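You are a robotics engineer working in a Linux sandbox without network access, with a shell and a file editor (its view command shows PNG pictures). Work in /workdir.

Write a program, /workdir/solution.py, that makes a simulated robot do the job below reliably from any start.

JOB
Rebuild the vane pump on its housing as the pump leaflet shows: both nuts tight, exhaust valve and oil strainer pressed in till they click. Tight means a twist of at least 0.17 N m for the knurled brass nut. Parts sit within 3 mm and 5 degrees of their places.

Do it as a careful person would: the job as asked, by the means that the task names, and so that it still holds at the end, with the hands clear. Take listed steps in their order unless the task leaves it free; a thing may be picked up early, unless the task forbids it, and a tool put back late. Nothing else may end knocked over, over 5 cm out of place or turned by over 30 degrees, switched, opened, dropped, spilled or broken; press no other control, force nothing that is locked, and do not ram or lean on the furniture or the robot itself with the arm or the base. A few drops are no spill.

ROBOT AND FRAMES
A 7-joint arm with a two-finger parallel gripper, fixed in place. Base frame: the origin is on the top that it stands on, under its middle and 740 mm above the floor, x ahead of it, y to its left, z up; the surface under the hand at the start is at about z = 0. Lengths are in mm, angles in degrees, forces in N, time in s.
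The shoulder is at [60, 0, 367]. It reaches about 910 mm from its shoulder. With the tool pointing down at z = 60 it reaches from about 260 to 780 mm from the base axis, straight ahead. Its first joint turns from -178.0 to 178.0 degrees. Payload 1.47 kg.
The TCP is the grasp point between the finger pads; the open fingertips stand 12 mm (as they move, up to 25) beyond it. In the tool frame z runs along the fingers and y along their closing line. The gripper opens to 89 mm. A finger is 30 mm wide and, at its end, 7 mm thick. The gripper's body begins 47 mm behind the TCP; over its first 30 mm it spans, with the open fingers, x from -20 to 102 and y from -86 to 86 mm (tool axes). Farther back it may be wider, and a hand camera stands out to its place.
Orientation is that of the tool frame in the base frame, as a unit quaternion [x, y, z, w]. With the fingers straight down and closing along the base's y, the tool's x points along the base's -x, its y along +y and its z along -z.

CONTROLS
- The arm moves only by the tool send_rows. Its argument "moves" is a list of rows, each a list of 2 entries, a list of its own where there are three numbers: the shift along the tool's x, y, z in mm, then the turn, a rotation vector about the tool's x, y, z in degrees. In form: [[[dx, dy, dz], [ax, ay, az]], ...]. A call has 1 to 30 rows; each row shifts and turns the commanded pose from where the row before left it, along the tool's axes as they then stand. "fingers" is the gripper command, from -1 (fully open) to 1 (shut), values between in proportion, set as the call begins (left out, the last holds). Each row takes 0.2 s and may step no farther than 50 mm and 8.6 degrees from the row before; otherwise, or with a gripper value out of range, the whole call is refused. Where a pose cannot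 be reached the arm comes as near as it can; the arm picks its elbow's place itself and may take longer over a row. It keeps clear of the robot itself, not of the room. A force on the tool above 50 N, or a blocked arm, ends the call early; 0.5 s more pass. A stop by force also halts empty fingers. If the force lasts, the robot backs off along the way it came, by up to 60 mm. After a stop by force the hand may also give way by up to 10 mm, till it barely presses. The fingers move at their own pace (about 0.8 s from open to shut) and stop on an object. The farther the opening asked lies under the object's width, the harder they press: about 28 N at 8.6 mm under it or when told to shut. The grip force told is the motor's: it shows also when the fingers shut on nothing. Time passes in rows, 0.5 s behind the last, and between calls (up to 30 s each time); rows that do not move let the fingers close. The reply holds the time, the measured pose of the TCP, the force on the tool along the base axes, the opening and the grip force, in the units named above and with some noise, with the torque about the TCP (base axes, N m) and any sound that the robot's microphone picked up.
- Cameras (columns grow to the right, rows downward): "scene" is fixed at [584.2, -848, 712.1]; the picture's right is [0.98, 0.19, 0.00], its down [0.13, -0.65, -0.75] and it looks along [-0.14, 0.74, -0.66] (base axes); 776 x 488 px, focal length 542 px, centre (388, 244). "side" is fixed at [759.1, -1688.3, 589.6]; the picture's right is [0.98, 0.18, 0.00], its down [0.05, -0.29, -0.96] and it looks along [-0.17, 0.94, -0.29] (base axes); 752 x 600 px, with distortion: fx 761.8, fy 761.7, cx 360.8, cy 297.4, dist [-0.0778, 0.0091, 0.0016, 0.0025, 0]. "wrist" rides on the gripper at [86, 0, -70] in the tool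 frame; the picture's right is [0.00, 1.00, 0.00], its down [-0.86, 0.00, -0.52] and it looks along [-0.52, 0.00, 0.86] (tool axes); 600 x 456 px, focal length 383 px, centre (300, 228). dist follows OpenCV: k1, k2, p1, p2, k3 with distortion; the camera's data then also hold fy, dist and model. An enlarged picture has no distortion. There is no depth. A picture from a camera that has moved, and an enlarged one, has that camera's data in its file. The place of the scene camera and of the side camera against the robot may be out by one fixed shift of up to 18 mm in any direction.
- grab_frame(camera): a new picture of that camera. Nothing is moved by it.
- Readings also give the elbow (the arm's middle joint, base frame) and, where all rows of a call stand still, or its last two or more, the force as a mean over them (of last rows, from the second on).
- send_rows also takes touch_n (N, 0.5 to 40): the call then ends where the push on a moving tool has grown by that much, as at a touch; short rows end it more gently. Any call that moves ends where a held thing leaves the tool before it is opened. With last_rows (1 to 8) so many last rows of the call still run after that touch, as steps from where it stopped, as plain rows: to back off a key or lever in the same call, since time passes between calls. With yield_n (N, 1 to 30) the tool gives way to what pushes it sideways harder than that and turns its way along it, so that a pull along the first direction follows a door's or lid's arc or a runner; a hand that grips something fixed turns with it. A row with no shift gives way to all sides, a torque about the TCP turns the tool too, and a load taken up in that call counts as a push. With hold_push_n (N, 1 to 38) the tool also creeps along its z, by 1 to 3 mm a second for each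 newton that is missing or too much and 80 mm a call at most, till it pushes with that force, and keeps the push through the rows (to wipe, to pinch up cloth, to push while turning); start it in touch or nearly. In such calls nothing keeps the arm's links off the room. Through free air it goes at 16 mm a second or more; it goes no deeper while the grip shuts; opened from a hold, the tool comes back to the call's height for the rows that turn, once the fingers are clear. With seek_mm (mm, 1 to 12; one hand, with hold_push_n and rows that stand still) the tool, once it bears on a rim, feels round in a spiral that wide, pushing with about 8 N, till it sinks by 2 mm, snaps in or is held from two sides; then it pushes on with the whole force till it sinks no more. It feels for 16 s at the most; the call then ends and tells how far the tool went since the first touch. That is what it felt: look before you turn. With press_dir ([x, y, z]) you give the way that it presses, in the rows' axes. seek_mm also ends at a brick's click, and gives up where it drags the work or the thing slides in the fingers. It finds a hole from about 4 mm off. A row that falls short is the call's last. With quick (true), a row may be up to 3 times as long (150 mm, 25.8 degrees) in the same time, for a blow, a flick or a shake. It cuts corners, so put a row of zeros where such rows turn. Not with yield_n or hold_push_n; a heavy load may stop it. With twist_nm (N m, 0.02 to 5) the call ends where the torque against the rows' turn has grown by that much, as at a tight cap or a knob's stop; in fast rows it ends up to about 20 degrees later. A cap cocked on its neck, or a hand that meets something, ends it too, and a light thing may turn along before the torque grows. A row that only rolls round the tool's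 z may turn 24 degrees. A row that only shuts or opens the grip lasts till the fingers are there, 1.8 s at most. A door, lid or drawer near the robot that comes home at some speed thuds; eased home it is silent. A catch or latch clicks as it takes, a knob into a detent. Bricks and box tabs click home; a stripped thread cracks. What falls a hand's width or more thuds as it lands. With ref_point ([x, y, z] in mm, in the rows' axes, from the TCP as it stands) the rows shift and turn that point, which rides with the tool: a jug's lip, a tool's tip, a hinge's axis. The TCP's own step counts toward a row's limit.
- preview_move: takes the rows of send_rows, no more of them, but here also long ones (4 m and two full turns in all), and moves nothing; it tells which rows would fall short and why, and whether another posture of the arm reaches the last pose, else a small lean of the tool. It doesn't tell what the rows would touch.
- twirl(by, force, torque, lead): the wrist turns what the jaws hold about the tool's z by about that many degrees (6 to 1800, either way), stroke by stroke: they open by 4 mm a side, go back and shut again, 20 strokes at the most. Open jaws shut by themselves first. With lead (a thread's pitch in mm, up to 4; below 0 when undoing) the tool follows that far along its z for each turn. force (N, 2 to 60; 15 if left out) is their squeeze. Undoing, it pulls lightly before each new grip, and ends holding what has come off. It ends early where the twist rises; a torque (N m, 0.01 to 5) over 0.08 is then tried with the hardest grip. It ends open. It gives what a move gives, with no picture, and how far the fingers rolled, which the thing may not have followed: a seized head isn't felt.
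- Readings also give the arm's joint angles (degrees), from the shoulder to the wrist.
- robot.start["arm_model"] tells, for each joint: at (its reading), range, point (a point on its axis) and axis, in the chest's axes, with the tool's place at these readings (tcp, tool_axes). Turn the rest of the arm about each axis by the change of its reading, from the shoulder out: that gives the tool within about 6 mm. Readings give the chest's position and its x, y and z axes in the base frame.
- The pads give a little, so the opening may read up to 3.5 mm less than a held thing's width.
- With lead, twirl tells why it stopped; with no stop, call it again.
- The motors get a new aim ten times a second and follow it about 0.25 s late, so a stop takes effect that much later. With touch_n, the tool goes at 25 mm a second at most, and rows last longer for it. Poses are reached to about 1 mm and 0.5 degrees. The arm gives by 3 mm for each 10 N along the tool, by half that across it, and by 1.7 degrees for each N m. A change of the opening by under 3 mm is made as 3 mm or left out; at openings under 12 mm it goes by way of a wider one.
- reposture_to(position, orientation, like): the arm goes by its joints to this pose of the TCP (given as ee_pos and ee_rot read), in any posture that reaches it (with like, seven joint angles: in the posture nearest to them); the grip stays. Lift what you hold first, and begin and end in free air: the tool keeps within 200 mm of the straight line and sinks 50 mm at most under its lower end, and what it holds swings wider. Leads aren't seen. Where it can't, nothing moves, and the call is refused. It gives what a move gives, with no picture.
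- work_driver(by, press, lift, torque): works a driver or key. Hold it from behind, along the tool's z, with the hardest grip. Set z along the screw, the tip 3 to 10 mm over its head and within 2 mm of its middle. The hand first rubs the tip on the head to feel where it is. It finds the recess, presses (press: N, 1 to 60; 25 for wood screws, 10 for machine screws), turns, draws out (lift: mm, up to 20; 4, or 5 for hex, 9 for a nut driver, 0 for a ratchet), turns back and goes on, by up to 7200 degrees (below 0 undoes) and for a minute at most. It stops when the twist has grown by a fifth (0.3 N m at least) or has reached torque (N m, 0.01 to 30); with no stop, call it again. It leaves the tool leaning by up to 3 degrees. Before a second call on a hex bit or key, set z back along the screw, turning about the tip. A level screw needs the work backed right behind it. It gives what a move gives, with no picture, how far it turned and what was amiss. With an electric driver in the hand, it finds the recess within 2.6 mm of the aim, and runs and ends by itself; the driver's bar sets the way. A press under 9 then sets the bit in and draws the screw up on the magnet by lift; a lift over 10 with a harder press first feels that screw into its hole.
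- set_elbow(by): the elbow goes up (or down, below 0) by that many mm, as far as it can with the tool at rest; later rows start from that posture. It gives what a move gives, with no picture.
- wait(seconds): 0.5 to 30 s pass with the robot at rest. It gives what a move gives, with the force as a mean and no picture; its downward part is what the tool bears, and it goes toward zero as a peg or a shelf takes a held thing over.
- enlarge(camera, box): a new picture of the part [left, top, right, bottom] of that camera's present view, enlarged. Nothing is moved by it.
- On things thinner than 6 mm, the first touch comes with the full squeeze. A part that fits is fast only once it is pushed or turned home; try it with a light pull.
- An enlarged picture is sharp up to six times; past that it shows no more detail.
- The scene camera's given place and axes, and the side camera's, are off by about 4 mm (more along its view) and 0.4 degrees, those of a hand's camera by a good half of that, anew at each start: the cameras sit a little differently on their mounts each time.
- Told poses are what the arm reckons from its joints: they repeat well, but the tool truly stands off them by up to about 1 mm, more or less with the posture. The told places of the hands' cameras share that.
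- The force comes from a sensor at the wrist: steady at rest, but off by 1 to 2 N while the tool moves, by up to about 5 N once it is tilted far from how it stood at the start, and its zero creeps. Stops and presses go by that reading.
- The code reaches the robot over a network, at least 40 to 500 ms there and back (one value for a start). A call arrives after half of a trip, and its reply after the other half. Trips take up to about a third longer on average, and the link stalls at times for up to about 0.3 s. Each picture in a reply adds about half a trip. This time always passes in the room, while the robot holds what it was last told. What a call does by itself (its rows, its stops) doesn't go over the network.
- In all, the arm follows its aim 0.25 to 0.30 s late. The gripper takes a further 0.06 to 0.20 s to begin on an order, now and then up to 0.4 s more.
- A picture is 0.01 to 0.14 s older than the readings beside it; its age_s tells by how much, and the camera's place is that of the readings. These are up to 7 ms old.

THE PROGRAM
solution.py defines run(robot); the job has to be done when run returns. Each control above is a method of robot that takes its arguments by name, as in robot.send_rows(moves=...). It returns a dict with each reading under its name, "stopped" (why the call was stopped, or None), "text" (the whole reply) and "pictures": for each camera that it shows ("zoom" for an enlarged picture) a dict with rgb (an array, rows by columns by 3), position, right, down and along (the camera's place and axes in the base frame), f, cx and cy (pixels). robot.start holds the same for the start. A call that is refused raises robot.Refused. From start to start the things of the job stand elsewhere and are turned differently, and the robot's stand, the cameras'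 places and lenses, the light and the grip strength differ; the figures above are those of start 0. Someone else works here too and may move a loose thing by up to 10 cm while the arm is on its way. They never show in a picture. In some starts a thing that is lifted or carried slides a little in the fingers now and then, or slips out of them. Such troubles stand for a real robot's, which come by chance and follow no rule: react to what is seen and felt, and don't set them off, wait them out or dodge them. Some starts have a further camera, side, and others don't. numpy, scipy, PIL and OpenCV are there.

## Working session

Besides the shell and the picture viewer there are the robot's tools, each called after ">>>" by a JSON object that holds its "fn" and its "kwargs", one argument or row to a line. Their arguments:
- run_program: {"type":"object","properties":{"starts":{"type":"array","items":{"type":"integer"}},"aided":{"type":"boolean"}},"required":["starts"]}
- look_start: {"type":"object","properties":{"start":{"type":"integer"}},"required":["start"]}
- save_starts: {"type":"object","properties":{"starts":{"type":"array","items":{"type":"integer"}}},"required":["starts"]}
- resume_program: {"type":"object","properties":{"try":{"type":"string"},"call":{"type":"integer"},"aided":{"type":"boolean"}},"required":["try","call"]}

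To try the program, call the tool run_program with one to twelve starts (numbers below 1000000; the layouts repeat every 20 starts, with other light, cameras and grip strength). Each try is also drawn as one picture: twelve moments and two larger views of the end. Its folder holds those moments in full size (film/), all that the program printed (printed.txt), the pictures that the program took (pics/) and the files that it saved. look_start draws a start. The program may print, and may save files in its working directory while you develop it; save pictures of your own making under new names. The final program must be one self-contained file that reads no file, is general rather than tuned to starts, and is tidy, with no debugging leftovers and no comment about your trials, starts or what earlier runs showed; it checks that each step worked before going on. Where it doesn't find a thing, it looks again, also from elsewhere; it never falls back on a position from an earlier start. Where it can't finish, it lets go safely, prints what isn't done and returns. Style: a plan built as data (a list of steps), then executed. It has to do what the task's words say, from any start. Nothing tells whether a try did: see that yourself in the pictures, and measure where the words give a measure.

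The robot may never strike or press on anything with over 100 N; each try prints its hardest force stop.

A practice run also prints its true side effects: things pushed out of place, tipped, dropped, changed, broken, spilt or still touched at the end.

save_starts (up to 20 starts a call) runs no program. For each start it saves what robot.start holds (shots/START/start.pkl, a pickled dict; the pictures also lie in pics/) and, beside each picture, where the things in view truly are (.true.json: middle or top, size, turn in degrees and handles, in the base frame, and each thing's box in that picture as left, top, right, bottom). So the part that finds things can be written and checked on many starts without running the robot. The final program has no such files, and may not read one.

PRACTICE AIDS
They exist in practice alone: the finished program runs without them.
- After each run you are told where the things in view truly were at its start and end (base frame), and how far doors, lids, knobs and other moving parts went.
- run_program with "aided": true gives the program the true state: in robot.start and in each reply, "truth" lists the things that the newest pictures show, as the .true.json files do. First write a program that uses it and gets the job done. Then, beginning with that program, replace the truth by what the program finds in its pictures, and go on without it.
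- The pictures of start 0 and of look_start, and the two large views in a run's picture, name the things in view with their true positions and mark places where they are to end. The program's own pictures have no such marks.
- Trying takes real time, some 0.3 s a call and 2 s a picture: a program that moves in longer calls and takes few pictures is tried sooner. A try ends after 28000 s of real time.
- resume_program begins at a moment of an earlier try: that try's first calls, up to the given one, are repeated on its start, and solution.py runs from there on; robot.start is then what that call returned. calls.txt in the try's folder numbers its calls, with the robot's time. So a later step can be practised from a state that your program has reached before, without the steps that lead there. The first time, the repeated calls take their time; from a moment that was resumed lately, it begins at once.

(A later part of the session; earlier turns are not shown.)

>>> {"fn": "run_program", "kwargs": {
  "starts": [21,22,23,25,32,37],
  "aided": true
}}

```text
start 21: the program ran to its end; ended at 1147 s after 655 calls; force stops 1, the hardest at 50 N; side effects: none; picture: runs/013_start21/film.png
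truly, at the start (base frame, mm): orange shaft seal middle [496.0, -218.0, 23.0], turned -49.0 degrees; tall slotted rotor middle [219.0, 7.0, 13.0], turned -55.0 degrees; tall stator ring middle [259.0, -169.0, 13.0], turned -60.0 degrees; tall brown vane middle [531.0, -168.0, 25.0], turned 41.0 degrees; tall brown vane middle [557.0, -199.0, 25.0], turned 41.0 degrees; short slotted rotor middle [156.0, 216.0, 8.0], turned 20.0 degrees; short stator ring middle [365.0, 153.0, 8.0], turned -69.0 degrees; short green vane middle [414.0, -135.0, 16.0], turned -130.0 degrees; short green vane middle [487.0, -322.0, 8.0], turned -111.0 degrees; flat middle plate middle [727.0, -216.0, 15.0], turned -62.0 degrees; black end cover middle [628.0, -90.0, 11.0], turned -48.0 degrees; small steel washer middle [542.0, -271.0, 21.0], turned -49.0 degrees; small steel washer middle [581.0, -316.0, 21.0], turned -49.0 degrees; knurled brass nut middle [508.0, -23.0, 8.0], turned 0.0 degrees; knurled brass nut middle [484.0, 88.0, 8.0], turned -176.0 degrees; red exhaust valve middle [444.0, -434.0, 9.0], turned -152.0 degrees
truly, at the end (base frame, mm): orange shaft seal middle [432.0, -78.0, 31.0], turned -34.0 degrees; tall slotted rotor middle [431.0, -78.0, 47.0], turned -45.0 degrees; tall stator ring middle [434.0, -75.0, 47.0], turned -45.0 degrees; tall brown vane middle [417.0, -64.0, 47.0], turned -44.0 degrees; tall brown vane middle [444.0, -91.0, 47.0], turned 135.0 degrees; short slotted rotor middle [432.0, -78.0, 74.0], turned -45.0 degrees; short stator ring middle [434.0, -75.0, 74.0], turned -45.0 degrees; short green vane middle [414.0, -135.0, 16.0], turned -130.0 degrees; short green vane middle [417.0, -63.0, 74.0], turned -45.0 degrees; flat middle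 plate middle [434.0, -75.0, 63.0], turned -45.0 degrees; black end cover middle [628.0, -90.0, 11.0], turned -48.0 degrees; small steel washer middle [542.0, -271.0, 21.0], turned -49.0 degrees; small steel washer middle [581.0, -316.0, 21.0], turned -49.0 degrees; knurled brass nut middle [508.0, -23.0, 8.0], turned 0.0 degrees; knurled brass nut middle [484.0, 88.0, 8.0], turned -176.0 degrees; red exhaust valve middle [444.0, -434.0, 9.0], turned -152.0 degrees
CRASH NoWay('there is no place to look from')

start 22: the program ran to its end; ended at 889 s after 417 calls; force stops 0; side effects: none; picture: runs/013_start22/film.png
truly, at the start (base frame, mm): orange shaft seal middle [570.0, 192.0, 23.0], turned -3.0 degrees; tall slotted rotor middle [323.0, 130.0, 13.0], turned 101.0 degrees; tall stator ring middle [258.0, 229.0, 13.0], turned -12.0 degrees; tall brown vane middle [558.0, 251.0, 25.0], turned 87.0 degrees; tall brown vane middle [598.0, 249.0, 25.0], turned 87.0 degrees; short slotted rotor middle [63.0, 382.0, 8.0], turned -87.0 degrees; short stator ring middle [235.0, 346.0, 8.0], turned 10.0 degrees; short green vane middle [837.0, 198.0, 8.0], turned 145.0 degrees; short green vane middle [480.0, 146.0, 8.0], turned -135.0 degrees; flat middle plate middle [720.0, 406.0, 15.0], turned -5.0 degrees; black end cover middle [572.0, 368.0, 11.0], turned 12.0 degrees; small steel washer middle [640.0, 189.0, 21.0], turned -3.0 degrees; small steel washer middle [700.0, 186.0, 21.0], turned -3.0 degrees; knurled brass nut middle [132.0, 245.0, 8.0], turned 172.0 degrees; knurled brass nut middle [123.0, 383.0, 8.0], turned 96.0 degrees; red exhaust valve middle [438.0, 71.0, 8.0], turned -98.0 degrees
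truly, at the end (base frame, mm): orange shaft seal middle [411.0, 250.0, 31.0], turned 12.0 degrees; tall slotted rotor middle [410.0, 250.0, 47.0], turned 179.0 degrees; tall stator ring middle [410.0, 253.0, 47.0], turned 0.0 degrees; tall brown vane middle [430.0, 250.0, 47.0], turned 178.0 degrees; tall brown vane middle [390.0, 250.0, 47.0], turned -1.0 degrees; short slotted rotor middle [411.0, 250.0, 74.0], turned -180.0 degrees; short stator ring middle [410.0, 253.0, 74.0], turned -1.0 degrees; short green vane middle [431.0, 250.0, 74.0], turned 0.0 degrees; short green vane middle [390.0, 250.0, 74.0], turned 179.0 degrees; flat middle plate middle [410.0, 253.0, 63.0], turned 0.0 degrees; black end cover middle [411.0, 254.0, 93.0], turned 0.0 degrees; small steel washer middle [360.0, 236.0, 92.0], turned 23.0 degrees; small steel washer middle [360.0, 236.0, 91.0], turned 19.0 degrees; knurled brass nut middle [132.0, 245.0, 8.0], turned 172.0 degrees; knurled brass nut middle [123.0, 383.0, 8.0], turned 96.0 degrees; red exhaust valve middle [438.0, 71.0, 8.0], turned -98.0 degrees
CRASH NoWay('the hand cannot get at the washer')

start 23: the program ran to its end; ended at 978 s after 449 calls; force stops 0; side effects: none; picture: runs/013_start23/film.png
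truly, at the start (base frame, mm): orange shaft seal middle [489.0, -235.0, 23.0], turned -61.0 degrees; tall slotted rotor middle [181.0, 72.0, 13.0], turned 110.0 degrees; tall stator ring middle [267.0, -111.0, 13.0], turned -160.0 degrees; tall brown vane middle [532.0, -193.0, 25.0], turned 29.0 degrees; tall brown vane middle [552.0, -228.0, 25.0], turned 29.0 degrees; short slotted rotor middle [328.0, 274.0, 8.0], turned -40.0 degrees; short stator ring middle [390.0, 142.0, 8.0], turned -58.0 degrees; short green vane middle [360.0, -193.0, 8.0], turned -22.0 degrees; short green vane middle [530.0, 31.0, 8.0], turned -6.0 degrees; flat middle plate middle [731.0, -202.0, 15.0], turned -33.0 degrees; black end cover middle [627.0, -92.0, 11.0], turned -34.0 degrees; small steel washer middle [523.0, -296.0, 21.0], turned -61.0 degrees; small steel washer middle [553.0, -348.0, 21.0], turned -61.0 degrees; knurled brass nut middle [376.0, 24.0, 8.0], turned -48.0 degrees; knurled brass nut middle [475.0, 73.0, 8.0], turned -31.0 degrees; red exhaust valve middle [341.0, -3.0, 9.0], turned 103.0 degrees
truly, at the end (base frame, mm): orange shaft seal middle [432.0, -78.0, 31.0], turned -58.0 degrees; tall slotted rotor middle [432.0, -78.0, 47.0], turned 135.0 degrees; tall stator ring middle [434.0, -75.0, 47.0], turned -45.0 degrees; tall brown vane middle [447.0, -92.0, 47.0], turned 135.0 degrees; tall brown vane middle [418.0, -64.0, 47.0], turned -46.0 degrees; short slotted rotor middle [431.0, -78.0, 74.0], turned -45.0 degrees; short stator ring middle [434.0, -75.0, 74.0], turned -45.0 degrees; short green vane middle [445.0, -92.0, 74.0], turned 135.0 degrees; short green vane middle [417.0, -63.0, 74.0], turned -45.0 degrees; flat middle plate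 middle [435.0, -75.0, 63.0], turned -45.0 degrees; black end cover middle [435.0, -75.0, 93.0], turned -45.0 degrees; small steel washer middle [386.0, -53.0, 92.0], turned -43.0 degrees; small steel washer middle [387.0, -53.0, 91.0], turned -38.0 degrees; knurled brass nut middle [376.0, 24.0, 8.0], turned -48.0 degrees; knurled brass nut middle [475.0, 73.0, 8.0], turned -31.0 degrees; red exhaust valve middle [341.0, -3.0, 9.0], turned 103.0 degrees
CRASH NoWay('the hand cannot get at the washer')

start 25: the program ran to its end; ended at 710 s after 293 calls; force stops 0; side effects: none; picture: runs/013_start25/film.png
truly, at the start (base frame, mm): orange shaft seal middle [489.0, -218.0, 23.0], turned -48.0 degrees; tall slotted rotor middle [223.0, 220.0, 13.0], turned -134.0 degrees; tall stator ring middle [223.0, -2.0, 13.0], turned -157.0 degrees; tall brown vane middle [522.0, -168.0, 25.0], turned 42.0 degrees; tall brown vane middle [549.0, -198.0, 25.0], turned 42.0 degrees; short slotted rotor middle [299.0, -144.0, 8.0], turned -116.0 degrees; short stator ring middle [385.0, 70.0, 8.0], turned 38.0 degrees; short green vane middle [509.0, 25.0, 8.0], turned -69.0 degrees; short green vane middle [414.0, -9.0, 16.0], turned 114.0 degrees; flat middle plate middle [735.0, -220.0, 15.0], turned -45.0 degrees; black end cover middle [627.0, -127.0, 11.0], turned -49.0 degrees; small steel washer middle [537.0, -270.0, 21.0], turned -48.0 degrees; small steel washer middle [577.0, -314.0, 21.0], turned -48.0 degrees; knurled brass nut middle [440.0, -296.0, 8.0], turned -53.0 degrees; knurled brass nut middle [521.0, -33.0, 8.0], turned -62.0 degrees; red exhaust valve middle [845.0, -71.0, 8.0], turned -179.0 degrees
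truly, at the end (base frame, mm): orange shaft seal middle [432.0, -78.0, 31.0], turned -32.0 degrees; tall slotted rotor middle [431.0, -78.0, 47.0], turned 135.0 degrees; tall stator ring middle [434.0, -75.0, 47.0], turned -45.0 degrees; tall brown vane middle [446.0, -92.0, 47.0], turned 135.0 degrees; tall brown vane middle [417.0, -64.0, 47.0], turned -44.0 degrees; short slotted rotor middle [432.0, -77.0, 74.0], turned -46.0 degrees; short stator ring middle [435.0, -75.0, 74.0], turned -45.0 degrees; short green vane middle [418.0, -63.0, 74.0], turned -46.0 degrees; short green vane middle [414.0, -9.0, 16.0], turned 114.0 degrees; flat middle plate middle [434.0, -75.0, 63.0], turned -46.0 degrees; black end cover middle [627.0, -127.0, 11.0], turned -49.0 degrees; small steel washer middle [537.0, -270.0, 21.0], turned -48.0 degrees; small steel washer middle [577.0, -314.0, 21.0], turned -48.0 degrees; knurled brass nut middle [440.0, -296.0, 8.0], turned -53.0 degrees; knurled brass nut middle [521.0, -33.0, 8.0], turned -62.0 degrees; red exhaust valve middle [845.0, -71.0, 8.0], turned -179.0 degrees
CRASH NoWay('the hand cannot get at the green vane')

start 32: the program ran to its end; ended at 886 s after 449 calls; force stops 0; side effects: none; picture: runs/013_start32/film.png
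truly, at the start (base frame, mm): orange shaft seal middle [596.0, 16.0, 23.0], turned -14.0 degrees; tall slotted rotor middle [167.0, 124.0, 13.0], turned -7.0 degrees; tall stator ring middle [276.0, -48.0, 13.0], turned 37.0 degrees; tall brown vane middle [596.0, 76.0, 25.0], turned 76.0 degrees; tall brown vane middle [634.0, 66.0, 25.0], turned 76.0 degrees; short slotted rotor middle [165.0, 210.0, 8.0], turned 19.0 degrees; short stator ring middle [57.0, 280.0, 8.0], turned -101.0 degrees; short green vane middle [375.0, -28.0, 8.0], turned 92.0 degrees; short green vane middle [398.0, 2.0, 8.0], turned -160.0 degrees; flat middle plate middle [724.0, 196.0, 15.0], turned -8.0 degrees; black end cover middle [556.0, 228.0, 11.0], turned 2.0 degrees; small steel washer middle [664.0, -1.0, 21.0], turned -14.0 degrees; small steel washer middle [723.0, -15.0, 21.0], turned -14.0 degrees; knurled brass nut middle [234.0, 181.0, 8.0], turned 171.0 degrees; knurled brass nut middle [302.0, 173.0, 8.0], turned -46.0 degrees; red exhaust valve middle [516.0, 50.0, 9.0], turned 140.0 degrees
truly, at the end (base frame, mm): orange shaft seal middle [411.0, 100.0, 31.0], turned 0.0 degrees; tall slotted rotor middle [410.0, 99.0, 47.0], turned -1.0 degrees; tall stator ring middle [411.0, 103.0, 47.0], turned 0.0 degrees; tall brown vane middle [431.0, 99.0, 47.0], turned -1.0 degrees; tall brown vane middle [390.0, 99.0, 47.0], turned 0.0 degrees; short slotted rotor middle [411.0, 100.0, 74.0], turned 0.0 degrees; short stator ring middle [410.0, 103.0, 74.0], turned 0.0 degrees; short green vane middle [391.0, 100.0, 74.0], turned 179.0 degrees; short green vane middle [431.0, 100.0, 74.0], turned -180.0 degrees; flat middle plate middle [410.0, 103.0, 63.0],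 turned 0.0 degrees; black end cover middle [410.0, 103.0, 93.0], turned 0.0 degrees; small steel washer middle [360.0, 86.0, 91.0], turned -10.0 degrees; small steel washer middle [359.0, 86.0, 92.0], turned -8.0 degrees; knurled brass nut middle [234.0, 181.0, 8.0], turned 171.0 degrees; knurled brass nut middle [302.0, 173.0, 8.0], turned -46.0 degrees; red exhaust valve middle [516.0, 50.0, 9.0], turned 140.0 degrees
CRASH NoWay('the hand cannot get at the washer')

start 37: the program ran to its end; ended at 1037 s after 404 calls; force stops 0; side effects: none; picture: runs/013_start37/film.png
truly, at the start (base frame, mm): orange shaft seal middle [188.0, -555.0, 23.0], turned -90.0 degrees; tall slotted rotor middle [115.0, -402.0, 13.0], turned 39.0 degrees; tall stator ring middle [243.0, -266.0, 13.0], turned 4.0 degrees; tall brown vane middle [246.0, -540.0, 25.0], turned 0.0 degrees; tall brown vane middle [246.0, -580.0, 25.0], turned 0.0 degrees; short slotted rotor middle [375.0, -210.0, 8.0], turned 14.0 degrees; short stator ring middle [270.0, -134.0, 8.0], turned -107.0 degrees; short green vane middle [284.0, -453.0, 16.0], turned 60.0 degrees; short green vane middle [237.0, -498.0, 3.0], turned 10.0 degrees; flat middle plate middle [373.0, -723.0, 15.0], turned -85.0 degrees; black end cover middle [348.0, -581.0, 11.0], turned -89.0 degrees; small steel washer middle [188.0, -625.0, 21.0], turned -90.0 degrees; small steel washer middle [187.0, -685.0, 21.0], turned -90.0 degrees; knurled brass nut middle [112.0, -504.0, 8.0], turned -101.0 degrees; knurled brass nut middle [400.0, -375.0, 8.0], turned -115.0 degrees; red exhaust valve middle [392.0, -472.0, 9.0], turned -103.0 degrees
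truly, at the end (base frame, mm): orange shaft seal middle [250.0, -410.0, 31.0], turned -76.0 degrees; tall slotted rotor middle [250.0, -410.0, 47.0], turned -91.0 degrees; tall stator ring middle [254.0, -410.0, 47.0], turned -90.0 degrees; tall brown vane middle [250.0, -430.0, 47.0], turned -90.0 degrees; tall brown vane middle [250.0, -389.0, 47.0], turned -90.0 degrees; short slotted rotor middle [251.0, -410.0, 74.0], turned -90.0 degrees; short stator ring middle [255.0, -410.0, 74.0], turned -90.0 degrees; short green vane middle [284.0, -453.0, 16.0], turned 60.0 degrees; short green vane middle [-48.0, -395.0, 3.0], turned 70.0 degrees; flat middle plate middle [254.0, -411.0, 63.0], turned -90.0 degrees; black end cover middle [348.0, -581.0, 11.0], turned -89.0 degrees; small steel washer middle [188.0, -625.0, 21.0], turned -90.0 degrees; small steel washer middle [187.0, -685.0, 21.0], turned -90.0 degrees; knurled brass nut middle [112.0, -504.0, 8.0], turned -101.0 degrees; knurled brass nut middle [400.0, -375.0, 8.0], turned -115.0 degrees; red exhaust valve middle [392.0, -472.0, 9.0], turned -103.0 degrees
CRASH Trouble('the fingers met something beside the green vane')
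```

```bash
cd /workdir && wc -l src/*.py && ls runs | tail -20
```

```text
    84 src/a_geom.py
   179 src/b_shapes.py
   184 src/c_parts.py
   185 src/d_hand.py
   287 src/e_vision.py
   216 src/f_arm.py
   348 src/g_world.py
   150 src/h_grasp.py
   395 src/i_work.py
    33 src/z_run.py
  2061 total
006_start1
007_start17
008_start0
009_start0
009_start1
010_start1
011_start0
011_start2
012_start21
012_start22
012_start23
012_start25
012_start32
012_start37
013_start21
013_start22
013_start23
013_start25
013_start32
013_start37
```

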